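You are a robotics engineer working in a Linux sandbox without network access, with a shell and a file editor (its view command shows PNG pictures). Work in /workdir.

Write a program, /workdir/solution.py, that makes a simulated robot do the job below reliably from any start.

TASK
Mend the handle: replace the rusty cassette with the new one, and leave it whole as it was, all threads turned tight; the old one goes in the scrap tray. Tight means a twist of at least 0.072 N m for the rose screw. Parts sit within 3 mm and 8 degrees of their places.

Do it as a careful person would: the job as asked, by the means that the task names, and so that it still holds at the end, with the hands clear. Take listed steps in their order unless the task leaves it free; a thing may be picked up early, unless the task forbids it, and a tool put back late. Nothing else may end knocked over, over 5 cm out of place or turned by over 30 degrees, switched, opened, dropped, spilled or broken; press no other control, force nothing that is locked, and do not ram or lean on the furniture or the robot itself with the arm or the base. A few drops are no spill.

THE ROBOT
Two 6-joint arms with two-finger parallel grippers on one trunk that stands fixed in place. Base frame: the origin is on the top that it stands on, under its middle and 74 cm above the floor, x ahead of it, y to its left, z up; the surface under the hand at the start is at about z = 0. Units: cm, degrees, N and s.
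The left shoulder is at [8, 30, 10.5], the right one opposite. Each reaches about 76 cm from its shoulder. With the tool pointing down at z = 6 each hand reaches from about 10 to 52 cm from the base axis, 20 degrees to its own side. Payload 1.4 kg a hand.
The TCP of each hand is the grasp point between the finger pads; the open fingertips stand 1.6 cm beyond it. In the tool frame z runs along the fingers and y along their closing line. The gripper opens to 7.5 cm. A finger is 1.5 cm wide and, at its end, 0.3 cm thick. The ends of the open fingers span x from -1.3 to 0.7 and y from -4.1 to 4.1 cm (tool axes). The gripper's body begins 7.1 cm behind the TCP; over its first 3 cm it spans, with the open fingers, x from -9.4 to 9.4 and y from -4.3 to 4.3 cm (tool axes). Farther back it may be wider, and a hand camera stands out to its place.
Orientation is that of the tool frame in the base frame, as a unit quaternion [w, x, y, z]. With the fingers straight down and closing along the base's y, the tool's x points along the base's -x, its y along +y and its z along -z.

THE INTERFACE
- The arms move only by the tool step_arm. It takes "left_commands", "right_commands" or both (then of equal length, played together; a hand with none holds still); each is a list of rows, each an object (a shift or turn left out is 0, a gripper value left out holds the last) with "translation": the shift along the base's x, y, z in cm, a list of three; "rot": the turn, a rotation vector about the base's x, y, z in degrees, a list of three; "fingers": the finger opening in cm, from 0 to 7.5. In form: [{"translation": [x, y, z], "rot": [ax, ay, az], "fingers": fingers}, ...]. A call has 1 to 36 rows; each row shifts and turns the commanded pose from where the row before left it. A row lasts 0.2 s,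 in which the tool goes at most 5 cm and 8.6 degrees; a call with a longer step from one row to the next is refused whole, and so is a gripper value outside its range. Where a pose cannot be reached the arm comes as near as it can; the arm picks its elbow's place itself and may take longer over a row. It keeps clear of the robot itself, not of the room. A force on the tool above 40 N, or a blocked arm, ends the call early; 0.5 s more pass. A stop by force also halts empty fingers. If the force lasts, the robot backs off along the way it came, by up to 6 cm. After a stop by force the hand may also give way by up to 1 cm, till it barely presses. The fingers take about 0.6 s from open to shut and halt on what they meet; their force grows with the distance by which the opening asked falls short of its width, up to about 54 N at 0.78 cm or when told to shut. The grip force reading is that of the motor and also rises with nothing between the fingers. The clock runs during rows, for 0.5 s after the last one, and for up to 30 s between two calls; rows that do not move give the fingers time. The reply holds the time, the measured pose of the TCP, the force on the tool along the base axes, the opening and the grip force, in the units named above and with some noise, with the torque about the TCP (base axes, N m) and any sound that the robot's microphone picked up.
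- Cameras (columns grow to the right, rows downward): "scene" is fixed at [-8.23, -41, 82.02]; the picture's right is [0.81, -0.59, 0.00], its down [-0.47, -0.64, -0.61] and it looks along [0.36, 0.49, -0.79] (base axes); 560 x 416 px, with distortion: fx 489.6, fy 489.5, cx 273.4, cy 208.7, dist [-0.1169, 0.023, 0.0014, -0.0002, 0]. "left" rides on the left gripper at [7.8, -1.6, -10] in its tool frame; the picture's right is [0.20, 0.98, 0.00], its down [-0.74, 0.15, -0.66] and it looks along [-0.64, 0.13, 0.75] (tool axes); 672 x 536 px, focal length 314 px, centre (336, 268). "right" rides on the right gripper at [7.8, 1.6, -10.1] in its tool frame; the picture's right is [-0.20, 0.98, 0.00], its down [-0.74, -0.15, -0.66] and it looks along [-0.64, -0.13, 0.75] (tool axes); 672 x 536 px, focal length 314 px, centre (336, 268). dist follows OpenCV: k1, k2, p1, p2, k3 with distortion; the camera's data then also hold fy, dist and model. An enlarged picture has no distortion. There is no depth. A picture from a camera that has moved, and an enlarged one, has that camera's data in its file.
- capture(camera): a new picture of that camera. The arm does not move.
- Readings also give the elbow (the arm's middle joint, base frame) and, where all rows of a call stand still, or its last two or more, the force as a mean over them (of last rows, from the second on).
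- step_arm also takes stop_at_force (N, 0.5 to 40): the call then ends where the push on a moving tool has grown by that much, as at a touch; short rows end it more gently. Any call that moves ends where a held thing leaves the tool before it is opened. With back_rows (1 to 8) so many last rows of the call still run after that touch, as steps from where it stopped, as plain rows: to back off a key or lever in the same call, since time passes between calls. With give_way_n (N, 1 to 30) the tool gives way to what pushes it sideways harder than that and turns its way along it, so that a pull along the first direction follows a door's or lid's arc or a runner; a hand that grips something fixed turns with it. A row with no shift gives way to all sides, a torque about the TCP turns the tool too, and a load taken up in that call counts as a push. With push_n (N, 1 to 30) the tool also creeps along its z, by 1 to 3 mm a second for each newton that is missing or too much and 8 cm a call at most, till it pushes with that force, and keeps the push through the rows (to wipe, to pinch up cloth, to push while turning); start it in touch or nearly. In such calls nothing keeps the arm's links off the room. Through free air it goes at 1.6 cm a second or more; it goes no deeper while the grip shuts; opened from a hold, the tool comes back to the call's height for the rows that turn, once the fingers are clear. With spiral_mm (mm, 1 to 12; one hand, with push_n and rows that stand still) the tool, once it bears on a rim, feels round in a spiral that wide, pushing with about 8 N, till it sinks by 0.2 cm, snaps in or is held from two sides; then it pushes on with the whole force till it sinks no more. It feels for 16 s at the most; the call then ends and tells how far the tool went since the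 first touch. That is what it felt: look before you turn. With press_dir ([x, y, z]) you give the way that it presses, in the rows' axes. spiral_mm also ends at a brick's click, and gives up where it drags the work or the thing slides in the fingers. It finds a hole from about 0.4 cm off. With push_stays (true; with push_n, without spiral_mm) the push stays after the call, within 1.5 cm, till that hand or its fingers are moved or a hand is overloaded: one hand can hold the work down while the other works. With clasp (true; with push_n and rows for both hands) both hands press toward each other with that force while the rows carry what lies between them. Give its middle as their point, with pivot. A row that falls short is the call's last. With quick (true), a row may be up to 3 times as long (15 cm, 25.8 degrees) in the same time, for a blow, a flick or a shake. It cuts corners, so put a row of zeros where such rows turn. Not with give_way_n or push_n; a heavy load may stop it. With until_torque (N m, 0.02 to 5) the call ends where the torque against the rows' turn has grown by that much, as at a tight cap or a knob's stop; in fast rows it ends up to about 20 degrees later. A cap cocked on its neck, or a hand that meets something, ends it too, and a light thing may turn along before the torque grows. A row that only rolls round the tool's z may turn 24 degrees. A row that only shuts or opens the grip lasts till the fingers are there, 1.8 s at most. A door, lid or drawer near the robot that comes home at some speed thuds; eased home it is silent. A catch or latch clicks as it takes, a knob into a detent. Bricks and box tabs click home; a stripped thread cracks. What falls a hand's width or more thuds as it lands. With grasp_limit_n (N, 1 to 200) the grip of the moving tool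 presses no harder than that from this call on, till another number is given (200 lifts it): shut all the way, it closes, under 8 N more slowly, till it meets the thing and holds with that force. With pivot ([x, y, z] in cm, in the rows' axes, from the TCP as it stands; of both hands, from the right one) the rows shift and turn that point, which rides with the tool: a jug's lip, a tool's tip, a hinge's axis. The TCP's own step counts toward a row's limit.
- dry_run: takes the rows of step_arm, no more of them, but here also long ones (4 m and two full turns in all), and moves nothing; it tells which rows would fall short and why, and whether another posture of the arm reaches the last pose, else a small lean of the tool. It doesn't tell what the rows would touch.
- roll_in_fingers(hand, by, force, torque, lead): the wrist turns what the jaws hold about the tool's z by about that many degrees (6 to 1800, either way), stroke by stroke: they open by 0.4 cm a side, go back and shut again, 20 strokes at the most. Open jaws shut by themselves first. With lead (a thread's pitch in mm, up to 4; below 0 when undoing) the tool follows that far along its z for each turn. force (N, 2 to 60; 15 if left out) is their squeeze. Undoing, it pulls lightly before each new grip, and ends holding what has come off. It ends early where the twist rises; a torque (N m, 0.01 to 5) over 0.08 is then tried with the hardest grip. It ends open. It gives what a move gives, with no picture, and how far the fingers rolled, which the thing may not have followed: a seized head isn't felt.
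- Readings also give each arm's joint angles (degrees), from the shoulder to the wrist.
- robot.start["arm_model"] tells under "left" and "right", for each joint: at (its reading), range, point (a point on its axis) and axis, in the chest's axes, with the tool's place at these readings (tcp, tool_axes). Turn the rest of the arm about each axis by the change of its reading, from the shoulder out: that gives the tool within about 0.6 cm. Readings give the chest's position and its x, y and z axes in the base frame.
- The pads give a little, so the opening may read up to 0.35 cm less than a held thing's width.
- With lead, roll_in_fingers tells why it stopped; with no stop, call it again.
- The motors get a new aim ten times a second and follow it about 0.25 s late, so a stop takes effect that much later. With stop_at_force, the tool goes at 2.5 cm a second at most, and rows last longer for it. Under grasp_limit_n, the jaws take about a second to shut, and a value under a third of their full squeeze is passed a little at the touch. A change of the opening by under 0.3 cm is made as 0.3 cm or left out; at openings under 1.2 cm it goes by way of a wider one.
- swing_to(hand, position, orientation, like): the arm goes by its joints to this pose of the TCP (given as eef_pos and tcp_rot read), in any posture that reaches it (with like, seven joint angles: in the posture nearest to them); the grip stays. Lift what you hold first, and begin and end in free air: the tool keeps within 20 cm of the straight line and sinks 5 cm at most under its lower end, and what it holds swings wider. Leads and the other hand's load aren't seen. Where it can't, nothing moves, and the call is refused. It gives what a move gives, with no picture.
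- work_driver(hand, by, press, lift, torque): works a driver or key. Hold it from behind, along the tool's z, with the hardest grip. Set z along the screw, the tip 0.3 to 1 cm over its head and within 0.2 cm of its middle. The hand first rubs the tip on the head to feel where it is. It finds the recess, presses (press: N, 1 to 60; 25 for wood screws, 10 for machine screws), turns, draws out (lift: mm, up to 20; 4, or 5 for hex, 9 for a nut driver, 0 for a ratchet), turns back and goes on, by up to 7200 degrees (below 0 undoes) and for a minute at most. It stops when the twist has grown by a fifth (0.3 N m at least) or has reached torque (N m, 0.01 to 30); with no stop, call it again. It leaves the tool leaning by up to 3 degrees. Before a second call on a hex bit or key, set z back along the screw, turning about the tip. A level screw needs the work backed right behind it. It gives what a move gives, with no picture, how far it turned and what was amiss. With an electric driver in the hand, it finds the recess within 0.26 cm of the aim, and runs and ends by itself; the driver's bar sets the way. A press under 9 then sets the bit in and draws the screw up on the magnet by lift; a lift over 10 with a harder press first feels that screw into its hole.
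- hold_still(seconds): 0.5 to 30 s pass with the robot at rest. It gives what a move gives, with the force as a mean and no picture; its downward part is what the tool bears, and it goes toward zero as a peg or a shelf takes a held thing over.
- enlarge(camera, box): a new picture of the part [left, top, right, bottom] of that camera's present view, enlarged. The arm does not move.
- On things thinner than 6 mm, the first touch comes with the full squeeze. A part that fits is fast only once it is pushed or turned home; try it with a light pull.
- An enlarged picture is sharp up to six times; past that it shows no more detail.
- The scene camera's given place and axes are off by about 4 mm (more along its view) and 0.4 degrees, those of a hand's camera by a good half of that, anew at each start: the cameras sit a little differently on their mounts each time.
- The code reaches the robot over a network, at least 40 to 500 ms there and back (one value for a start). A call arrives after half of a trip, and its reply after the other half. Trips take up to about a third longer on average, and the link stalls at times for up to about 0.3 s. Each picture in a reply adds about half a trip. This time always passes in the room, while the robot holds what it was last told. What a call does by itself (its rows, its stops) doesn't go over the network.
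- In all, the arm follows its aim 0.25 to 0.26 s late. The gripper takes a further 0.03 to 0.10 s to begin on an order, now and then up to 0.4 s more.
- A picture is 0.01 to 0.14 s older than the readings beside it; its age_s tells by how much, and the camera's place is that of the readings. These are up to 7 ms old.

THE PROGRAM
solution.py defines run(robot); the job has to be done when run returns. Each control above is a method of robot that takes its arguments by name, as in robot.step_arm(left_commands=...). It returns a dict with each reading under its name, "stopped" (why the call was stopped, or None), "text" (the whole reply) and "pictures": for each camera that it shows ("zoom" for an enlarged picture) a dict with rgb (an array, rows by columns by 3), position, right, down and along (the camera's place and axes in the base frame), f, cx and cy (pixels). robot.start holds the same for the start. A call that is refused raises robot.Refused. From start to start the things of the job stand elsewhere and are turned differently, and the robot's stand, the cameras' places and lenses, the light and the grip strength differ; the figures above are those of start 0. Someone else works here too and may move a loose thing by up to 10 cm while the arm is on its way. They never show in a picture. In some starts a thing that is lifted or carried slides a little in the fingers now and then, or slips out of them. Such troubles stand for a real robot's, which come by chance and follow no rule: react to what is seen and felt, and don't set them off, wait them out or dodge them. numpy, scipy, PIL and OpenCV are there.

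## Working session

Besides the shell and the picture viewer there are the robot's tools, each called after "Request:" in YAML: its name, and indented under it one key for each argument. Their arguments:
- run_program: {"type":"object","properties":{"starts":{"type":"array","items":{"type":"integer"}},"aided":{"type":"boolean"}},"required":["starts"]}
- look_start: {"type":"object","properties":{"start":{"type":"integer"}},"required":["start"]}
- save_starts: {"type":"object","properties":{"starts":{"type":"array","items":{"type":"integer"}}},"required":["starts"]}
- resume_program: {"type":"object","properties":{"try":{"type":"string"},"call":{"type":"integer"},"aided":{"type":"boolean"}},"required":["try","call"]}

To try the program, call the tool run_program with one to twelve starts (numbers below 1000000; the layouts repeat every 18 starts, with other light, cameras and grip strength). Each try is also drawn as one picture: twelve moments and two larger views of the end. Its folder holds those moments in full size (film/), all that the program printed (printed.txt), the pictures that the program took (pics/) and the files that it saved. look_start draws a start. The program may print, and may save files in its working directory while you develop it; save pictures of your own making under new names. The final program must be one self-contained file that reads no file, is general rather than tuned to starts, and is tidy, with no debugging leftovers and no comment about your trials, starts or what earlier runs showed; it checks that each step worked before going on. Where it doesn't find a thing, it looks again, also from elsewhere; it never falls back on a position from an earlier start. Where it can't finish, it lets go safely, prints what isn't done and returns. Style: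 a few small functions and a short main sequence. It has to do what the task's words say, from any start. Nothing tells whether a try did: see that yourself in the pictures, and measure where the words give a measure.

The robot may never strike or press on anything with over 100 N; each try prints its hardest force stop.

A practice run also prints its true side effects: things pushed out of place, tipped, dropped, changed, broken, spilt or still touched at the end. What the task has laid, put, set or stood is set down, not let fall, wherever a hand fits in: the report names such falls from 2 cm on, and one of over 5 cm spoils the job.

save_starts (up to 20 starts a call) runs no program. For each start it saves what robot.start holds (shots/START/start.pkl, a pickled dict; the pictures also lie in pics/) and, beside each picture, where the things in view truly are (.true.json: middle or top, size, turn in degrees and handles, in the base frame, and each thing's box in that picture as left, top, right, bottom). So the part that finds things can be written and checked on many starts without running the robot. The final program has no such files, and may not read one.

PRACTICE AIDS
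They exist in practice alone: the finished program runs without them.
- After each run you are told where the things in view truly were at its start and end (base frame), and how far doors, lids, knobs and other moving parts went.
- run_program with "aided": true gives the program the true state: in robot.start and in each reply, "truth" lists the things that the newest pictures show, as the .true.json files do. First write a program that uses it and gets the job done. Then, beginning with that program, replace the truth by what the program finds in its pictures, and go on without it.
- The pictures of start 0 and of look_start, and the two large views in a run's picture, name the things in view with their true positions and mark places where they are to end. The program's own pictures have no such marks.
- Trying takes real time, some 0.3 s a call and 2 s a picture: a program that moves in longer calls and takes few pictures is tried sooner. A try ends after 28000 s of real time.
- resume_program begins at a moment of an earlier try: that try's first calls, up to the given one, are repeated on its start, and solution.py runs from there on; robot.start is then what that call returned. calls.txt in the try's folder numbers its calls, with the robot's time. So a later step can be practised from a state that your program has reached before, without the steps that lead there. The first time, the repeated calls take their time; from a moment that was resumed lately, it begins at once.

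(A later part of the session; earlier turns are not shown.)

```bash
cd /workdir && cat src/1_geo.py src/3_hand.py
```

```text
"""Replace the rusty spring cassette of a door handle.

Lever and cover are pulled off, the screws are undone with the fingertips and travel in the rose
plate, the cassettes are swapped, and all is put back. Units are cm, degrees and N. Poses are 4x4
matrices in the door's frame: the base's axes, with the origin on the table under the spindle.
"""
from contextlib import suppress
from dataclasses import dataclass
from itertools import chain, groupby, islice

import cv2
import numpy as np
from numpy.linalg import inv, norm
from scipy import ndimage
from scipy.optimize import least_squares
from scipy.spatial.transform import Rotation

DOOR_TOP, PLATE_TOP, SPINDLE_TOP = 3.5, 5.3, 8.5
DOOR = np.array([[-7, -6, DOOR_TOP], [7, -6, DOOR_TOP], [7, 15, DOOR_TOP], [-7, 15, DOOR_TOP]])
SCREWS = (1.8, -1.8)        # their places along y
PITCH, THREAD = .08, 6.6    # a screw's rise a turn, and its turns from tight to loose
TIGHT_TOP, LOOSE_TOP = 5.7, 6.2   # the height of a screw's top
TIP = 1.6                   # from the TCP to the fingertips
TIGHT = 0.072               # N m


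class Failed(Exception):
    """A step did not work."""


class Stuck(Failed):
    """A part does not come off."""


# ---------------------------------------------------------------- geometry

def rot(vector):
    return cv2.Rodrigues(np.radians(np.asarray(vector, float)))[0]


def rotvec(R):
    return np.degrees(cv2.Rodrigues(R)[0].ravel())


def pose(p=(0, 0, 0), R=np.eye(3)):
    T = np.eye(4)
    T[:3, :3], T[:3, 3] = R, p
    return T


def flat(x, y, z, yaw=0):
    return pose([x, y, z], rot([0, 0, yaw]))


def nudge(x):
    return pose(x[:3], rot(x[3:6]))


def about(point, vector):
    R = rot(vector)
    return pose(point - R @ point, R)


def raised(T, dz):
    return pose([0, 0, dz]) @ T


def down(yaw, lean=0):
    """Fingers down, the camera looking toward yaw, and the fingers leaning that way."""
    return rot([0, 0, yaw]) @ rot([0, -lean, 0]) @ np.diag([-1.0, 1, -1])


def apply(T, points):
    return np.asarray(points, float) @ T[:3, :3].T + T[:3, 3]


def unit(v):
    return v / np.maximum(norm(v, axis=-1, keepdims=True), 1e-9)


def wrap(angle, period=360):
    return (angle + period / 2) % period - period / 2


def heading(v):
    return np.degrees(np.arctan2(v[1], v[0]))


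def yaw_of(T):
    return heading(T[:, 1]) - 90


def tilt_of(T):
    return np.degrees(np.arccos(np.clip(T[2, 2], -1, 1)))


def grid(*axes):
    return np.stack(np.meshgrid(*axes, indexing="ij"), -1).reshape(-1, len(axes))


def outside(points, x0, x1, y0, y1):
    """How far the points lie outside a rectangle, seen from above."""
    x, y = points[..., 0], points[..., 1]
    return np.hypot(x - np.clip(x, x0, x1), y - np.clip(y, y0, y1))


# ---------------------------------------------------------------- the arms

JOINTS = [0, 1, 3, 4, 5, 6]
SPARE = [2, 2, 2, 2, 2, 6]  # kept from the joints' ends
# How far the readings may be off: joints, camera mount, base, sag and wrist, which last, and the
# play of the tool's pose, which changes with the posture.
DOUBT = np.r_[1, .7, 1.2, 3, 3, 4, [.17] * 3, [.2] * 3, 1.5, 1.5, .7, .5, [.3] * 3, [.06] * 3, [.2] * 3]
MOUNT, PLAY = slice(6, 12), slice(19, 25)
TRAVEL = 13.6               # at this height of the TCP, hand and load clear everything


class Hand:
    """One arm, which learns from its camera how far its readings are from the truth."""

    def __init__(self, robot, side):
        self.robot, self.side = robot, side
        model, chest = robot.start["arm_model"][side], np.array(robot.start["chest position"])
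        self.axis, self.point, self.zero, self.range = (
            np.array(model[key])[JOINTS] for key in ("axis", "point", "at", "range"))
        self.point = self.point + chest
        axes = Rotation.from_matrix(np.transpose(model["tool_axes"])).as_matrix()
        self.rest = pose(model["tcp"] + chest, axes)
        self.origin = np.zeros(3)
        self.error, self.cov, self.learnt_at = np.zeros(len(DOUBT)), np.diag(DOUBT ** 2), np.zeros(6)
        self.heard = ""
        self.take(robot.start)
        self.aim = self.read
        self.wide = self.view(robot.start["pictures"][side])

    def take(self, reply):
        w, x, y, z = reply[self.side + "_tcp_rot"]
        self.read = pose(reply[self.side + "_eef_pos"], Rotation.from_quat([x, y, z, w]).as_matrix())
        self.q = np.array(reply[self.side + "_joint angles"])[JOINTS]
        self.width = reply[self.side + "_grip_width"]
        self.force = np.array(reply.get(self.side + "_mean force", reply[self.side + "_force"]))
        self.twist = reply[self.side + "_moment"][2]
        self.heard += str(reply.get("heard", ""))
        self.stopped = reply.get("stopped")
        self.reply = reply  #DEV

    def chain(self, q):
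        """The tool's pose at these joint angles, and each joint's axis and place."""
        T, axes, points = np.eye(4), [], []
        for axis, point, turn in zip(self.axis, self.point, q - self.zero):
            axes.append(T[:3, :3] @ axis)
            points.append(apply(T, point))
            T = T @ about(point, axis * turn)
        return T @ self.rest, np.array(axes), np.array(points)

    def joints(self, read):
        """The joint angles for a pose, or None."""
        q, azimuth = self.zero.copy(), heading(read[:3, 3] - self.point[0])
        q[0], q[5] = azimuth * self.axis[0, 2], wrap(yaw_of(read) - azimuth) * self.axis[5, 2]
        for _ in range(12):
            T, axes, points = self.chain(q)
            miss = np.r_[read[:3, 3] - T[:3, 3], rotvec(read[:3, :3] @ T[:3, :3].T)]
            if abs(miss).max() < .01:
                return q
            J = np.r_[np.radians(np.cross(axes, T[:3, 3] - points)).T, axes.T]
            step = np.linalg.solve(J.T @ J + 1e-6 * np.eye(6), J.T @ miss)
            q = q + step * min(1, 25 / abs(step).max())
        return None

    def fading(self, q):
        keep = np.ones(len(DOUBT))
        keep[PLAY] = np.exp(-norm((q - self.learnt_at) * [1, 1, 1, 1, 1, .2]) / 15)
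        return keep

    def true(self, read, q, error=None):
        """Where the tool truly is when it reads so."""
        e = self.error * self.fading(q) if error is None else error
        _, axes, points = self.chain(q)
        turns = e[:6].copy()
        turns[1] += e[15] * (norm(points[3, :2] - points[0, :2]) / 35 - 1)
        T = pose(e[12:15] - self.origin)
        for axis, point, turn in zip(axes, points, turns):
            T = T @ about(point, axis * turn)
        T = T @ pose(e[16:19] @ [axes[4], np.cross(axes[5], axes[4]), axes[5]]) @ read
        return pose(T[:3, 3] + e[19:22], rot(e[22:25]) @ T[:3, :3])

    @property
    def tool(self):
        return self.true(self.read, self.q)

    @property
    def base(self):
        return self.point[0] - self.origin

    def order(self, goal):
        """The reading at which the tool truly is at the goal, and its joint angles or None."""
        read, q = pose(self.origin) @ goal, self.q
        for _ in range(2):
            read = read @ inv(self.true(read, q)) @ goal
            q = self.joints(read)
            if q is None:
                return read, None
        return read @ inv(self.true(read, q)) @ goal, q

    def reaches(self, goal):
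        q = self.order(goal)[1]
        return q is not None and q[2] > 20 and np.all(np.minimum(q - self.range[:, 0], self.range[:, 1] - q) > SPARE)

    def effort(self, goal):
        """Grows with the reach and with the wrist's roll."""
        out = goal[:2, 3] - self.base[:2]
        return norm(out) / 2 + abs(wrap(yaw_of(goal) - heading(out))) / 15

    def within_reach(self, goal):
        """The goal, leant outward as far as the arm needs that."""
        x, y = unit(goal[:2, 3] - self.base[:2])
        for lean in range(0, 46, 3):
            leant = about(goal[:3, 3], [lean * y, -lean * x, 0]) @ goal
            if self.reaches(leant):
                return leant
        raise Failed(f"the {self.side} hand cannot reach {goal[:3, 3].round(1)}")

    def hover(self, T, height):
        return self.within_reach(raised(T, height - T[2, 3]))

    # ---- moving

    def step(self, rows, **options):
        """Plays rows while the other hand holds its pose. Tells whether they ran to the end."""
        for i in range(0, len(rows), 36):
            commands = {side + "_commands": [{}] * len(rows[i:i + 36]) for side in ("left", "right")}
            commands[self.side + "_commands"] = rows[i:i + 36]
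            reply = self.robot.step_arm(**commands, **options)
            self.take(reply)
            if self.stopped or "out of reach" in reply["text"]:
                print("   stop:", (reply["stopped"] or reply["text"].split("out of reach")[1].split("\n")[0])[:200 - 120 * bool(self.stopped)], self.tool[:3, 3])  #DEV
                self.aim = self.read
                return False
        return True

    def rows(self, goals, speed=2.5, turn=8.4):
        """The rows that lead straight from goal to goal."""
        rows = []
        for goal in goals:
            read = self.order(goal)[0]
            rows += rows_between(self.aim, read, speed, turn)
            self.aim = read
        return rows

    def follow(self, goals, speed=2.5, **options):
        return self.step(self.rows(goals, speed) + [{}], **options)

    def travel(self, goal, fingers=None):
        """Up, across and down to the goal, leaning outward wherever the arm needs that."""
        goals = [self.within_reach(goal)]
        if norm((goal - self.tool)[:2, 3]) > 1.5 or abs(wrap(yaw_of(goal) - yaw_of(self.tool))) > 20:
            height = max(TRAVEL, goal[2, 3])
            a, b = (self.order(self.hover(T, height))[1] for T in (self.tool, goal))
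            way = np.linspace(a, b, int(abs(b - a).max() / 24) + 2)
            goals = [self.hover(self.true(self.chain(q)[0], q), height) for q in way] + goals
        rows = self.rows(goals, 3)
        if fingers is not None:
            rows[len(rows) // 2]["fingers"] = fingers
        if not self.step(rows + [{}]):
            raise Failed(f"the {self.side} hand was stopped on its way")

    def move(self, goal, **options):
        return self.follow([goal], **options)

    def settle(self, goal, within=.07):
        """In free air: takes out what the soft joints have left of the way to the goal."""
        read = self.order(goal)[0]
        rows = rows_between(self.aim, read)
        self.aim = read
        if norm(rows[0]["translation"]) > .03 or norm(rows[0]["rot"]) > .2:
            self.step(rows + [{}])
        for gain in (.9, .7, .6):
            shift, turn = read[:3, 3] - self.read[:3, 3], rotvec(read[:3, :3] @ self.read[:3, :3].T)
            if norm(shift) < within and norm(turn) < .7:
                break
            self.step(rows_between(pose(), nudge(gain * np.r_[shift, turn])) + [{}])

    def rise(self, height):
        self.move(self.hover(self.tool, max(height, self.tool[2, 3])), speed=.8)

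    def stand_aside(self):
        """Folds the arm to its own side, where it is out of the other's way."""
        self.travel(flat(*self.base[:2], 0, 40 * np.sign(self.point[0, 1])) @ pose([24, 0, 15], down(0)), fingers=7.5)

    def grip(self, opening):
        self.step([{"fingers": opening}, {}, {}])

    # ---- seeing

    def view(self, picture):
        view = View(picture)
        view.mount = inv(self.read) @ view.T
        view.T = self.camera(view)
        return view

    def camera(self, view):
        return self.tool @ view.mount @ nudge(self.error[MOUNT])

    def look(self):
        self.wide = self.view(self.robot.capture(camera=self.side)["pictures"][self.side])
        return self.wide

    def zoom(self, points, margin):
        """An enlarged picture of the points and so many cm round them."""
        wide, points = self.wide, np.reshape(points, (-1, 3))
        wide.T = self.camera(wide)
        pixels = np.clip(wide.project(points), 0, wide.size)
        span = np.ptp(pixels, axis=0) + 2 * margin * wide.scale(points.mean(0))
        half = wide.size / 2 * np.clip(max(span / wide.size), 1 / 6, .9)
        middle = np.clip((pixels.min(0) + pixels.max(0)) / 2, half, wide.size - half)
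        box = [int(round(edge)) for edge in np.r_[middle - half, middle + half]]
        return self.view(self.robot.enlarge(camera=self.side, box=box)["pictures"]["zoom"])

    def learn(self, view, misfit):
        """Kalman update of the arm's errors by misfit(tool, camera), unless that is implausible."""
        keep = self.fading(self.q)
        root = np.linalg.cholesky(self.cov * np.outer(keep, keep) + np.diag(DOUBT ** 2 * (1 - keep ** 2) + 1e-10))

        def residuals(z):
            error = self.error * keep + root @ z
            tool = self.true(self.read, self.q, error)
            return np.r_[misfit(tool, tool @ view.mount @ nudge(error[MOUNT])), z]

        fit = least_squares(residuals, np.zeros(len(DOUBT)), method="lm", ftol=1e-3)
        self.cost = fit.cost  #DEV
        if fit.cost > 14:
            return False
        self.error, self.learnt_at = self.error * keep + root @ fit.x, self.q
        self.cov = root @ inv(fit.jac.T @ fit.jac) @ root.T
        view.T = self.camera(view)
        return True

    def sight_door(self, first=False):
        """Corrects the arm's errors by the door's edges. Tells whether enough of them were seen."""
        view = self.look()
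        before = self.tool  #DEV
        if first:
            view.T = inv(match_door(view, grid(*[np.arange(-5, 5, .5)] * 2, [0], [-8, -4, 0, 4, 8]))) @ view.T
        edges = door_edges(view, 24 if first else 10)
        for kept in [edges] + [edges[:i] + edges[i + 1:] for i in range(len(edges))]:
            if len(kept) >= (3 if first else 2) and self.learn(view, lambda _, camera: edge_misfit(camera, kept)):
                print("   door", self.side, len(kept), "of", len(edges), round(self.cost, 1), self.tool[:3, 3] - before[:3, 3], rotvec(self.tool[:3, :3] @ before[:3, :3].T))  #DEV
                return True
        print("   door NOT SEEN", self.side, len(edges)); dump("nodoor", self, view)  #DEV
        return False

    def turn_to(self, goal):
        """Under a sideways load, which the readings do not show: turns the tool as the goal, by the door's edges."""
        def residuals(x):
            camera = pose(x[:3]) @ about(tool[:3, 3], x[3:]) @ view.T
            return np.r_[edge_misfit(camera, edges) if edges else [], x / [.1, .1, .1, .4, .4, .4]]

        for _ in range(6):
            view, tool = self.look(), self.tool
            edges = door_edges(view, 10)
            bend = least_squares(residuals, np.zeros(6), loss="soft_l1").x
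            turn = rotvec(goal[:3, :3] @ tool[:3, :3].T) - bend[3:]
            print("   turn", len(edges), "read", (tool - goal)[:3, 3], "bend", bend, "turn", turn, self.force); self.turn = turn  #DEV
            if norm(turn[:2]) < .22 and abs(turn[2]) < .5:
                break
            self.step(rows_between(pose(), nudge(np.r_[0, 0, 0, turn])) + [{}])

    def sight_tip(self, side):
        """Corrects the camera's place on the hand by one fingertip."""
        corner = np.array([.57, side * (self.width / 2 + .15), TIP])
        view = self.zoom(apply(self.tool, corner), 0)
        pixel = fingertip(view)
        dump("tip", self, view)  #DEV
        return pixel is not None and self.learn(
            view, lambda tool, camera: (view.project(apply(tool, corner), camera) - pixel) / 2.5)


def rows_between(a, b, longest=4.5, widest=8.4):
    shift, turn = b[:3, 3] - a[:3, 3], rotvec(b[:3, :3] @ a[:3, :3].T)
    count = int(max(norm(shift) / longest, norm(turn) / widest)) + 1
    return [{"translation": (shift / count).tolist(), "rot": (turn / count).tolist()} for _ in range(count)]
```

```bash
cd /workdir && cat src/4_job.py
```

```text
# ---------------------------------------------------------------- the things

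# Table, door, latch, tabs, screw stand and spindle.
FIXED = [(np.eye(4), *solid) for solid in [
    (0, 0, 0, 0, 200, 0), (-7, 7, -6, 15, 0, DOOR_TOP), (-1.5, 1.5, -7.6, -6, 0, 3), (-9.4, 9.4, 3, 6, 0, 1),
    (7.5, 14.5, -15.5, -12.5, .3, 1.9), (-.4, .4, -.4, .4, 0, SPINDLE_TOP)]]
FINGER = np.array([[x, thick * side, z] for z, thick, back, front in [
    (1.6, .35, -.6, .6), (.4, .6, -1.5, .7), (-1, 1.1, -2.8, 1), (-2.5, 1.8, -4, 1.5), (-4, 2.5, -5, 2)]
    for x in np.linspace(back, front, 5) for side in (0, 1)])
BODY = grid(np.linspace(-4.5, 9.4, 15), np.linspace(-4.3, 4.3, 9), [-7.1])
CAMERA = np.array([7.8, 0, -10])
NARROW, WIDE = 1.45, 3      # openings round a screw: between strokes, and at first
ABOVE_SCREW = PLATE_TOP + 1.3   # the fingertips' height between two strokes
SLIPS = [pose([0, 0, out]) @ about(np.array([0, 0, 1.2]), [0, tip, 0])   # how a part may have moved in the fingers
         for out in (0, .4, .8, 1.2) for tip in (0, -6, 6, -12, 12, -20, 20)]
SPINDLE_PLAY, THREAD_PLAY = .035, .045  # each way: of the plate, and of a screw's tip in the mouth of its thread
HANGS = 2.1                 # how far the screws' tips hang under the plate's middle
PUSH = .4                   # aimed so far beyond its play, the plate lies against the spindle
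PLAY_OPEN = 1.4             # the fingers come round a part with so much to spare


def near(A, B, period, within=.3):
    """Whether two poses are the same, to so much on the spindle and twice that elsewhere."""
    return (norm((A - B)[:3, 3]) < within * (1 if on_spindle(B) else 3)
            and abs(wrap(yaw_of(A) - yaw_of(B), period)) < (8 if on_spindle(B) else 16))


def hand_points(opening):
    finger = FINGER + [0, opening / 2, 0]
    return np.r_[finger, finger * [1, -1, 1], BODY]


def clear(points, solids, margin=.25):
    return not any(((outside(apply(inv(T), points), *box) < radius + margin) & (points[:, 2] < top + .05)).any()
                   for T, *box, radius, top in solids)


def way_out(T):
    """How far a part at T has to go straight up to be free."""
    return SPINDLE_TOP + .4 - T[2, 3] if on_spindle(T) else 3


def grasp(part, yaw, lean):
    """The tool's pose in the part's frame."""
    return pose([0, 0, part.tip + .55 * np.sin(np.radians(lean))], down(yaw, lean)) @ pose([0, 0, -TIP])


def spots(places, z, yaws=range(0, 360, 30)):
    return [flat(x, y, z, yaw) for x, y in places for yaw in yaws]


def corners():
    """Places on the door's corners where the plate's screws hang free on both sides."""
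    inward = np.sign(DOOR.mean(0) - DOOR)
    return [flat(*(corner + .56 * way), heading(way) + turn) for corner, way in zip(DOOR, inward) for turn in (0, 180)]


def retried(work):
    """Lets work on a screw begin anew from above when it fails."""
    def tries(job, *args):
        for _ in range(3):
            try:
                return work(job, *args)
            except Failed as trouble:
                print(f"A screw: {trouble}.")
                job.hand.grip(max(job.hand.width, NARROW))
                job.hand.rise(11)
        raise Failed("a screw could not be turned")
    return tries


# ---------------------------------------------------------------- the work

class Job:
    def __init__(self, robot):
        self.robot = robot
        self.hands = [Hand(robot, side) for side in ("left", "right")]
        self.hand = self.hands[1]   # the one at work
        self.load = None        # the part that it was last to move
        self.held = None        # that part's pose in the tool's frame while it is held
        *self.parts, self.tray = handle_parts()
        self.lever, self.cover, self.plate, self.rusty, self.new = self.parts
        for part in self.parts[:4]:
            part.T = part.mounted()[0]
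        self.origin = None      # of the door's frame
        self.sighted = None     # the yaw at a screw for which the hand's errors are known
        self.tried = []         # poses of the tool that something was in the way of
        self.view = None        # the last close look

    # ---- hands

    def use(self, hand):
        if hand is not self.hand:
            self.hand.stand_aside()
        self.hand = hand

    def use_nearest(self, point):
        if self.held is None:
            self.use(min(self.hands, key=lambda hand: norm(point - hand.base[:2]) - 8 * (hand is self.hand)))

    def withdraw(self):
        """Sets down what is still held, lets go and takes the hand away."""
        if self.held is not None:
            with suppress(Failed):
                self.park(self.load)
        hand = self.hand
        if self.held is not None:
            hand.move(raised(hand.tool, -hand.tool[2, 3]), speed=.4, stop_at_force=8)
        hand.grip(min(7.5, hand.width + .7))
        with suppress(Failed):
            hand.rise(TRAVEL)
            hand.stand_aside()

    def look_at(self, point, turn=0, short=2):
        """Takes the hand to where its camera looks down on the point."""
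        hand = self.hand
        towards = np.r_[min(point[0], 12), point[1]] - hand.base[:2]
        spot = hand.base[:2] + unit(towards) * np.clip(norm(towards) - short, 15, 44)
        hand.travel(pose([*spot, 15], down(heading(towards) + turn, 8)))

    # ---- finding things

    def survey(self):
        """Finds the door, and lets each hand learn its errors by it."""
        scene = View(self.robot.start["pictures"]["scene"])
        self.origin = match_door(scene, grid(np.arange(15, 45, .7), np.arange(-35, 25, .7), [0], [0]))[:3, 3]
        print("door", self.origin, true_things("rose cover"))  #DEV
        for hand in self.hands:
            hand.origin = self.origin
        for hand in self.hands:
            self.use(hand)
            hand.grip(7.5)
            seen, tips = 0, [side for side in (1, -1) if not hand.sight_tip(side)]
            for turn, short in ((0, 4), (45, 2), (-45, 2), (20, 8), (-20, 0), (0, 10)):
                self.look_at([0, 4.5], turn, short)
                seen += hand.sight_door(first=not seen)
                tips = [side for side in tips if not hand.sight_tip(side)]
                if seen >= 3 and not tips:
                    break
            print("   tips left", tips, hand.error[MOUNT])  #DEV
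            if not seen:
                raise Failed(f"the {hand.side} hand does not see the door")

    def close_look(self, part, guesses, reach=1, turn=10):
        """The part's pose near one of the guesses by an enlarged picture, or None."""
        self.view = view = self.hand.zoom(apply(guesses[0], np.concatenate(part.bodies)), reach + .3)
        found = part.measure(view, guesses, reach, turn)
        report(self, part, view, guesses[0], found)  #DEV
        return found if found is not None and found[2, 3] > min(T[2, 3] for T in guesses) - .8 else None

    def spot(self, part):
        """Looks for the part from where the hand is. Tells whether it was found."""
        view, known = self.hand.look(), part.T is not None
        report(self, part, view, None, None)  #DEV
        guesses = part.likely(view, resting(part, self.origin, yaw_of(part.T) if known else 0))
        if known:
            guesses = [T for T in (part.T, *part.mounted()[:1]) if view.shows(view.project(T[:3, 3]))] + guesses
        for T in guesses:
            T = self.close_look(part, [T], 1.2, 44 if part is self.plate else 90)
            if T is not None and not any(norm((other.T - T)[:3, 3]) < .5 and abs(other.radius - part.radius) < .2
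                                         for other in self.others(part)):
                part.T = T
                return True
        return False

    def find(self, part):
        """Looks for the part where it was or seems to be, then all over the table."""
        scene = View(self.robot.capture(camera="scene")["pictures"]["scene"])
        scene.T = pose(-self.origin) @ scene.T
        hints = [T[:2, 3] for T in (part.T, *part.likely(scene, resting(part, self.origin))[:1]) if T is not None]
        table = grid([16, 28, 40], np.arange(-40, 40, 14)) - self.origin[:2]
        for point in hints + sorted(table, key=lambda point: norm(point - (hints + [0])[0])):
            self.use_nearest(point)
            self.look_at(point)
            self.hand.sight_door()
            if self.spot(part):
                return
        raise Failed(f"the {part.name} cannot be found")

    def locate(self, part):
        T = self.close_look(part, [part.T])
        if T is None:
            raise Failed("it is not where it was")
        part.T = T

    def see_held(self, part):
        """Notes how the part truly sits in the fingers."""
        T = self.close_look(part, [self.hand.tool @ slip @ self.held for slip in SLIPS], .25)
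        if T is not None:
            self.held = inv(self.hand.tool) @ T

    # ---- planning

    def others(self, part):
        return [other for other in self.parts if other is not part and other.T is not None]

    def solids(self, part):
        """What stands in the way of a hand that moves the part."""
        pole = (pose(-self.origin), 0, 0, 0, 0, 5.5, 99)
        walls = [] if self.tray.T is None else [(self.tray.T, *box, .1, self.tray.height) for box in (
            (-6, 6, 5, 5), (-6, 6, -5, -5), (6, 6, -5, 5), (-6, -6, -5, 5))]
        return FIXED + [pole] + walls + [other.solid() for other in self.others(part)]

    def parking(self, part):
        """The free places on the door at which the part can be left."""
        if part is self.lever:
            places = spots([(-5.6, -7.6), (5.6, -7.6)], .8, [0])
        elif part is self.plate:
            places = corners()
        else:
            places = spots([(4, 7), (-4, 7), (0, 11.8)], DOOR_TOP, range(0, 360, 30))
        body = part.band(-9, 0, .4)
        for room in (5, 2, 0):  # for the hand that takes the new cassette
            solids = [(other.T, *other.box, other.radius + room * (other is self.new), 99)
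                      for other in self.others(part) if not on_spindle(other.T)]
            if free := [place for place in places if clear(apply(place, body), solids, .5)]:
                return free
        raise Failed("there is no room for it")

    def cost(self, hand, tool):
        """The effort of a pose of the tool, which is more where it was tried in vain."""
        return hand.effort(tool) + 6 * sum(norm((tool - tried)[:3, 3]) < 1 and norm(tool[:, 0] - tried[:, 0]) < .4
                                           for tried in self.tried)

    def usable(self, hand, part, T, G, spare=1):
        """Whether the hand, with the grasp G, can take the part up from T or leave it there."""
        tool = T @ G
        farther = pose(spare * np.r_[unit(tool[:2, 3] - hand.base[:2]), 0]) @ tool
        lift = TRAVEL - tool[2, 3] if part is self.plate else way_out(T)
        return (clear(apply(tool, hand_points(2 * part.radius + PLAY_OPEN)), self.solids(part), .3 * spare)
                and norm(apply(tool, CAMERA)[:2] - hand.base[:2]) > 9 + spare
                and hand.reaches(tool) and hand.reaches(raised(farther, lift)))

    def plans(self, part, T, places):
        """The hands and grasps that can take a part from T to one of the places, the easiest first."""
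        for lean in (0, 7, 14, 21, 28):
            ways = [(hand, grasp(part, yaw, lean)) for hand in self.hands for yaw in part.yaws]
            for hand, G in sorted(ways, key=lambda way: self.cost(way[0], T @ way[1]) + min(
                    way[0].effort(place @ way[1]) for place in places)):
                if self.usable(hand, part, T, G) and any(self.usable(hand, part, place, G) for place in places):
                    yield hand, G

    def stops(self, part, places):
        """The places, and then spots on the door from which a new grip takes the part to one of them."""
        yield places
        for spot in self.parking(part):
            if next(self.plans(part, spot, places), None):
                yield [spot]

    def choose_grasp(self, part, places):
        for goals in self.stops(part, places):
            for way in self.plans(part, part.T, goals):
                return way
        raise Failed("no hand can take it where it has to go")

    def choose_place(self, part, places):
        G = inv(self.held)
        for goals in chain(self.stops(part, places), [self.parking(part)]):
            for place in sorted(goals, key=lambda place: self.cost(self.hand, place @ G)):
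                if self.usable(self.hand, part, place, G, spare=0):
                    return place
        raise Failed("the hand cannot put it down anywhere")

    # ---- moving parts

    def bring(self, part, places):
        """Takes the part to one of the places(), through whatever happens to it on the way."""
        self.load, self.tried, laid = part, [], False
        for _ in range(10):
            try:
                if self.held is None:
                    if (laid or part in (self.rusty, self.new)) and any(near(part.T, T, part.period) for T in places()):
                        return
                    self.pick(part, places())
                if self.held is not None:
                    laid = False
                    self.put(part, self.choose_place(part, places()))
                    laid = True
            except Failed as trouble:
                print(f"The {part.name}: {trouble}.")
                self.recover(part)
                if isinstance(trouble, Stuck) and part is self.plate:
                    for y in SCREWS:
                        self.undo(y, 2)
        raise Failed(f"the {part.name} could not be moved")

    def park(self, part):
        self.bring(part, lambda: self.parking(part))

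    def mount(self, part):
        self.bring(part, part.mounted)

    def scrap(self, part):
        def places():
            middle = self.tray.T[:2, 3]
            return spots([middle + 1.3 * unit(hand.base[:2] - middle) for hand in self.hands], .4)

        self.bring(part, places)

    def holds(self, part):
        return self.held is not None and abs(self.hand.width - 2 * part.radius) < .5

    def recover(self, part):
        """Comes straight up, and looks for the part unless it is still in the fingers."""
        hand = self.hand
        hand.step([{}] * 4)
        if not self.holds(part):
            self.held = None
            hand.grip(min(7.5, 2 * part.radius + PLAY_OPEN))
        hand.rise(11)
        if self.held is None:
            self.find(part)

    def pick(self, part, places):
        """Takes the part up, unless it turns out to lie otherwise than was planned for."""
        hand, G = self.choose_grasp(part, places)
        print("PLAN", part.name, hand.side, "yaw", round(yaw_of(part.T @ G)), "lean", round(180 - tilt_of(G)), TRUTH.get("t"), "call", TRUTH.get("n"))  #DEV
        self.use(hand)
        self.tried.append(part.T @ G)
        hand.travel(raised(part.T @ G, way_out(part.T)), fingers=min(7.5, 2 * part.radius + PLAY_OPEN))
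        self.tried.pop()
        hand.sight_door()
        expected = part.T
        self.locate(part)
        if not near(part.T, expected, part.period, .4):
            return
        goal = part.T @ G
        hand.settle(raised(goal, min(way_out(part.T), part.height + .3)), .12)
        self.lower(goal, .3)
        hand.settle(goal)
        hand.grip(0)
        print("   gripped", hand.width, hand.force, (inv(goal) @ hand.tool)[:3, 3])  #DEV
        self.held = inv(G)
        if not self.holds(part):
            raise Failed("it is not between the fingers")
        if part is self.plate and on_spindle(part.T):
            self.lift_screws()
        for force in (40, 40) if part.snaps else (15, 25):
            if hand.move(raised(goal, way_out(part.T)), speed=.8, stop_at_force=force) or not self.holds(part):
                break
        else:
            hand.move(goal, speed=.4, stop_at_force=8)
            self.held = None
            raise Stuck("it does not come off")
        print("   lifted", hand.width, hand.force, (inv(raised(goal, way_out(part.T))) @ hand.tool)[:3, 3])  #DEV
        if not self.holds(part):
            raise Failed("it has slipped out of the fingers")

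    def lower(self, goal, slack, beyond=0):
        """Goes down to the goal. A stop on the way may be the joints' friction, so it tries again."""
        for force in (8, 8, 12):
            self.hand.move(raised(goal, -beyond), speed=.4, stop_at_force=force)
            print("   lowered", self.hand.force, (self.hand.tool - goal)[:3, 3], rotvec(self.hand.tool[:3, :3] @ goal[:3, :3].T))  #DEV
            if (self.hand.tool - goal)[2, 3] < slack:
                return
        self.tried.append(goal)
        raise Failed("something is in the way down")

    def put(self, part, place):
        hand = self.hand
        print("   to", place[:3, 3], round(yaw_of(place)), "yaw", round(yaw_of(place @ inv(self.held))), TRUTH.get("t"), "call", TRUTH.get("n"))  #DEV
        hand.travel(raised(place, way_out(place) + .5) @ inv(self.held))
        hand.sight_door()
        if part is self.rusty and place[2, 3] < DOOR_TOP:
            self.check_tray()
        self.see_held(part)
        goal = place @ inv(self.held)
        if not self.holds(part) or not self.usable(hand, part, place, inv(self.held), spare=-.5):
            raise Failed("it has slid in the fingers")
        hand.settle(raised(goal, way_out(place) - .1 if on_spindle(place) else 2), .05)
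        if part is self.plate and on_spindle(place):
            goal = self.lower_screws(place)
        if part.snaps and on_spindle(place):
            self.snap_home(goal)
        else:
            self.lower(goal, .25 if on_spindle(place) else .8, beyond=.2)
            hand.move(raised(goal, max(0, (hand.tool - goal)[2, 3])))
        part.T, self.held = place, None
        hand.grip(min(7.5, 2 * part.radius + PLAY_OPEN))
        hand.move(raised(goal, way_out(place)))
        self.locate(part)
        if part is self.plate and on_spindle(place) and not all(self.stands(LOOSE_TOP)):
            raise Failed("a screw has missed its thread")

    def lift_screws(self):
        """Lifts the plate level and in a corner of its play, so that it takes both screws up in a known place."""
        hand = self.hand
        self.see_held(self.plate)
        seen = hand.tool @ self.held
        goal = flat(*seen[:3, 3] + [PUSH, PUSH, .22], 180 * round(yaw_of(seen) / 180)) @ inv(self.held)
        hand.move(goal)
        hand.turn_to(goal)
        screws(hand, "lift", True)  #DEV
        hand.move(raised(goal, 1.2), speed=.65)

    def lower_screws(self, place):
        """Lowers the plate, in the corner that suits them best, till its screws are in. Gives the tool's goal."""
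        hand, push = self.hand, None
        self.lower(raised(place, 3) @ inv(self.held), .3)
        for height in (1.9, 1.15):
            self.see_held(self.plate)
            first, second = screw_heads(self.view, hand.tool @ self.held, TIGHT_TOP - self.plate.seat)
            if np.isnan(first + second).any():
                raise Failed("its screws do not hang right")
            yaw, off = np.clip(np.degrees((first - second)[0] / np.ptp(SCREWS)), -5, 5), place[:3, :3] @ (first + second) / 2
            push = -np.sign(off) * [1, 1, 0] if push is None else push
            off += push * SPINDLE_PLAY * (1 - abs(yaw) / 6)
            x, y, _ = np.clip(np.degrees(off / HANGS), -3, 3) * (abs(off) > THREAD_PLAY)    # a tilt swings the tips in
            print("   own", first[:2], second[:2], "yaw", round(yaw, 1), "push", push[:2], "tilt", np.r_[-y, x])  #DEV
            goal = pose(PUSH * push) @ about(place[:3, 3] + [0, 0, .4], [-y, x, 0]) @ place @ flat(0, 0, 0, yaw) @ inv(self.held)
            self.lower(raised(goal, height), .3)
            hand.turn_to(goal)
        self.close_look(self.plate, [hand.tool @ self.held]); dump("last", hand, hand.look(), goal=goal, held=self.held, push=push); screws(hand, "drop", True)  #DEV
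        hand.move(raised(goal, .18), speed=1)
        dump("down", hand, hand.look(), goal=goal, held=self.held, push=push)  #DEV
        return goal

    def check_tray(self):
        """Makes sure that the tray is still under the hand."""
        expected = self.tray.T
        found = self.close_look(self.tray, [expected])
        if found is not None:
            self.tray.T = found
        elif not self.spot(self.tray):
            self.find(self.tray)
        if not near(self.tray.T, expected, 180):
            raise Failed("the tray has moved")

    def snap_home(self, goal):
        """Presses harder and harder till the part is heard to snap."""
        hand = self.hand
        hand.heard = ""
        self.lower(goal, .8, beyond=.2)
        for depth in np.arange(1, 3, .3):
            pressed = hand.move(raised(goal, -depth), speed=.2)
            print("   pressed", hand.force, (hand.tool - goal)[:3, 3], hand.width)  #DEV
            if "snap" in hand.heard or not pressed:
                break
        hand.move(raised(hand.tool, .1))
        if "snap" not in hand.heard:
            raise Failed("it does not snap home")

    # ---- screws

    def choose_stroke(self, y):
        """Takes the hand that can turn farthest at the screw. Gives the yaws of its stroke to the left."""
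        def stroke(hand):
            runs = groupby(range(-88, 89, 8), lambda yaw: hand.reaches(at_screw(y * 1.4, yaw, ABOVE_SCREW)))
            return max((list(run) for reached, run in runs if reached), key=len, default=[])

        self.use(max(self.hands, key=lambda hand: len(stroke(hand)) + 2 * (hand is self.hand)))
        yaws = stroke(self.hand)
        if len(yaws) < 4:
            raise Failed("no hand reaches the screws")
        return steps(yaws[0], yaws[-1])

    def feel_plate(self, y, yaw):
        """Lowers the fingers round the screw. Gives the height at which they touch the plate."""
        hand, self.sighted = self.hand, None
        hand.travel(at_screw(y, yaw, SPINDLE_TOP + 1.5), fingers=WIDE)
        hand.sight_door()
        way = [hand.within_reach(at_screw(y, yaw, z)) for z in (SPINDLE_TOP + .3, 7.6)]
        hand.follow(way, speed=.5, stop_at_force=10)
        hand.settle(way[-1], .05)
        hand.move(at_screw(y, yaw, PLATE_TOP + .4), speed=.3, stop_at_force=8)
        hand.move(at_screw(y, yaw, PLATE_TOP - .5), speed=.1, stop_at_force=4)
        print("   touch", hand.force, hand.tool[:3, 3])  #DEV
        if abs(hand.tool[2, 3] - TIP - PLATE_TOP) > .3:
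            raise Failed("the fingers do not come down round the screw")
        return hand.tool[2, 3] - TIP

    def stroke(self, y, yaws, z, pace=25, **options):
        """Grips the screw with the tips at height z and turns it through the yaws. Tells whether it held it."""
        hand = self.hand
        self.roll_back(y, yaws[0])
        if self.sighted != yaws[0]:
            hand.sight_door()
            hand.settle(at_screw(y, yaws[0], ABOVE_SCREW))
        rows = hand.rows([at_screw(y, yaws[0], z)], .8) + [{}, {"fingers": 0}]
        turn = [at_screw(y, yaw, z) for yaw in yaws[1:]]
        if pace > 8:
            hand.step(rows + hand.rows(turn, turn=pace) + [{}], quick=True)
        elif hand.step(rows + [{}]):
            hand.step(hand.rows(turn, turn=pace) + [{}], **options)
        print("    ", (hand.tool - at_screw(y, 0, z))[:3, 3], round(z, 2), hand.force, hand.twist, hand.width, TRUTH["t"])  #DEV
        self.sighted = yaws[0] if .55 < hand.width < 1 else None
        return self.sighted is not None

    def roll_back(self, y, yaw):
        """Lets go and turns to the yaw, above the screw and away from the spindle."""
        hand = self.hand
        yaws, goal = steps(wrap(yaw_of(hand.tool) - 90 * np.sign(y)), yaw), at_screw(y, yaw, ABOVE_SCREW)
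        rows = [{"fingers": max(hand.width, NARROW)}] + hand.rows([at_screw(y * 1.05, yaws[0], ABOVE_SCREW)]) + [{}]
        rows += hand.rows([at_screw(y * 1.4, yaw, ABOVE_SCREW) for yaw in yaws[1:]], turn=25)
        hand.step(rows + hand.rows([goal]) + [{"fingers": NARROW}], quick=True)
        print("  | back", (hand.tool - goal)[:3, 3], hand.force, end="")  #DEV
        if norm((hand.tool - goal)[:3, 3]) > .2 or abs((inv(goal) @ hand.tool)[1, 3]) > .12:
            hand.settle(goal, .1)

    def spin(self, y, yaws, level, out, turns):
        """Turns a screw that stands out by so many turns. After a missed grip it starts from square on."""
        way, misses = np.sign(yaws[-1] - yaws[0]), 0
        while turns > 0:
            stroke = yaws[np.argmax(abs(yaws) < 52):] if out < .3 or misses else yaws
            if self.stroke(y, stroke, level + np.clip(PITCH * out, 0, .3)):
                turns, out, misses = turns - np.ptp(stroke) / 360, out + way * np.ptp(stroke) / 360, 0
            elif (misses := misses + 1) > 2:
                raise Failed("the fingers have lost the screw")

    def leave_screw(self, y, yaws):
        self.roll_back(y, square_on(yaws))
        way = [self.hand.within_reach(at_screw(y * 1.4, square_on(yaws), z)) for z in (7, 10)]
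        self.hand.follow(way, stop_at_force=15)

    def stands(self, top):
        """For each screw, whether it is seen upright in its hole with its top at that height."""
        self.use_nearest(np.zeros(2))
        self.hand.travel(pose([-2, 0, 13], down(0)))
        self.hand.sight_door()
        view = self.hand.zoom([[0, y, top] for y in SCREWS], 1.5)
        dump("heads", self.hand, view, top=top, plate=np.eye(4))  #DEV
        offsets = screw_heads(view, np.eye(4), top)
        print("HEADS", top, offsets); screws(self.hand, "truly", True)  #DEV
        return [norm(offset) < .12 for offset in offsets]

    @retried
    def undo(self, y, turns=THREAD + 1.4):
        yaws = self.choose_stroke(y)
        print("SCREW", y, self.hand.side, yaws[0], yaws[-1], TRUTH.get("t"), "call", TRUTH.get("n"))  #DEV
        self.spin(y, yaws, self.feel_plate(y, square_on(yaws)), 0, turns)
        self.leave_screw(y, yaws)

    @retried
    def tighten(self, y):
        """Runs the screw down, and turns on till the fingers slip."""
        yaws = self.choose_stroke(y)[::-1]
        print("SCREW", y, self.hand.side, yaws[0], yaws[-1], TRUTH.get("t"), "call", TRUTH.get("n"))  #DEV
        level = self.feel_plate(y, square_on(yaws))
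        self.spin(y, yaws, level, THREAD - .3, THREAD - 1)
        firm, stops = yaws[np.argmax(abs(yaws) < 52):], 0
        for _ in range(int(4 * 360 / np.ptp(firm))):
            held = self.stroke(y, firm, level + .05, pace=8, until_torque=1.6 * TIGHT)
            stops = stops + 1 if held and self.hand.stopped else 0
            if stops == 2:
                break
        else:
            raise Failed("the screw does not get tight")
        self.stroke(y, firm[:4], level + .05, pace=5)
        self.leave_screw(y, yaws)
        if not self.stands(TIGHT_TOP)[SCREWS.index(y)]:
            raise Failed("the screw's head is not down on the plate")


def square_on(yaws):
    return np.clip(0, yaws.min() + 12, yaws.max() - 12)


def steps(a, b):
    return np.linspace(a, b, int(abs(b - a) / 24) + 2)


def at_screw(y, yaw, z):
    """The tool with its tips at height z round a screw. At yaw 0 the fingers' slim side faces the spindle."""
    return pose([0, y, z + TIP], down(90 * np.sign(y) + yaw))


def run(robot):
    robot = Spy(robot)  #DEV
    job = Job(robot)
    STATE["job"] = job  #DEV
    plan = [
        ("find the door", job.survey),
        ("find the new cassette", job.find, job.new),
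        ("find the scrap tray", job.find, job.tray),
        ("pull off the lever", job.park, job.lever),
        ("pull off the cover", job.park, job.cover),
        ("undo the first screw", job.undo, SCREWS[0]),
        ("undo the second screw", job.undo, SCREWS[1]),
        ("lift off the plate", job.park, job.plate),
        ("scrap the rusty cassette", job.scrap, job.rusty),
        ("fit the new cassette", job.mount, job.new),
        ("fit the plate", job.mount, job.plate),
        ("tighten the first screw", job.tighten, SCREWS[0]),
        ("tighten the second screw", job.tighten, SCREWS[1]),
        ("press on the cover", job.mount, job.cover),
        ("press on the lever", job.mount, job.lever)]
    for done, (_, step, *things) in enumerate(plan):
        try:
            step(*things)
        except (Failed, robot.Refused) as trouble:
            print(f"Not done, as {trouble}: " + ", ".join(name for name, *_ in plan[done:]) + ".")
            break
    job.withdraw()
```

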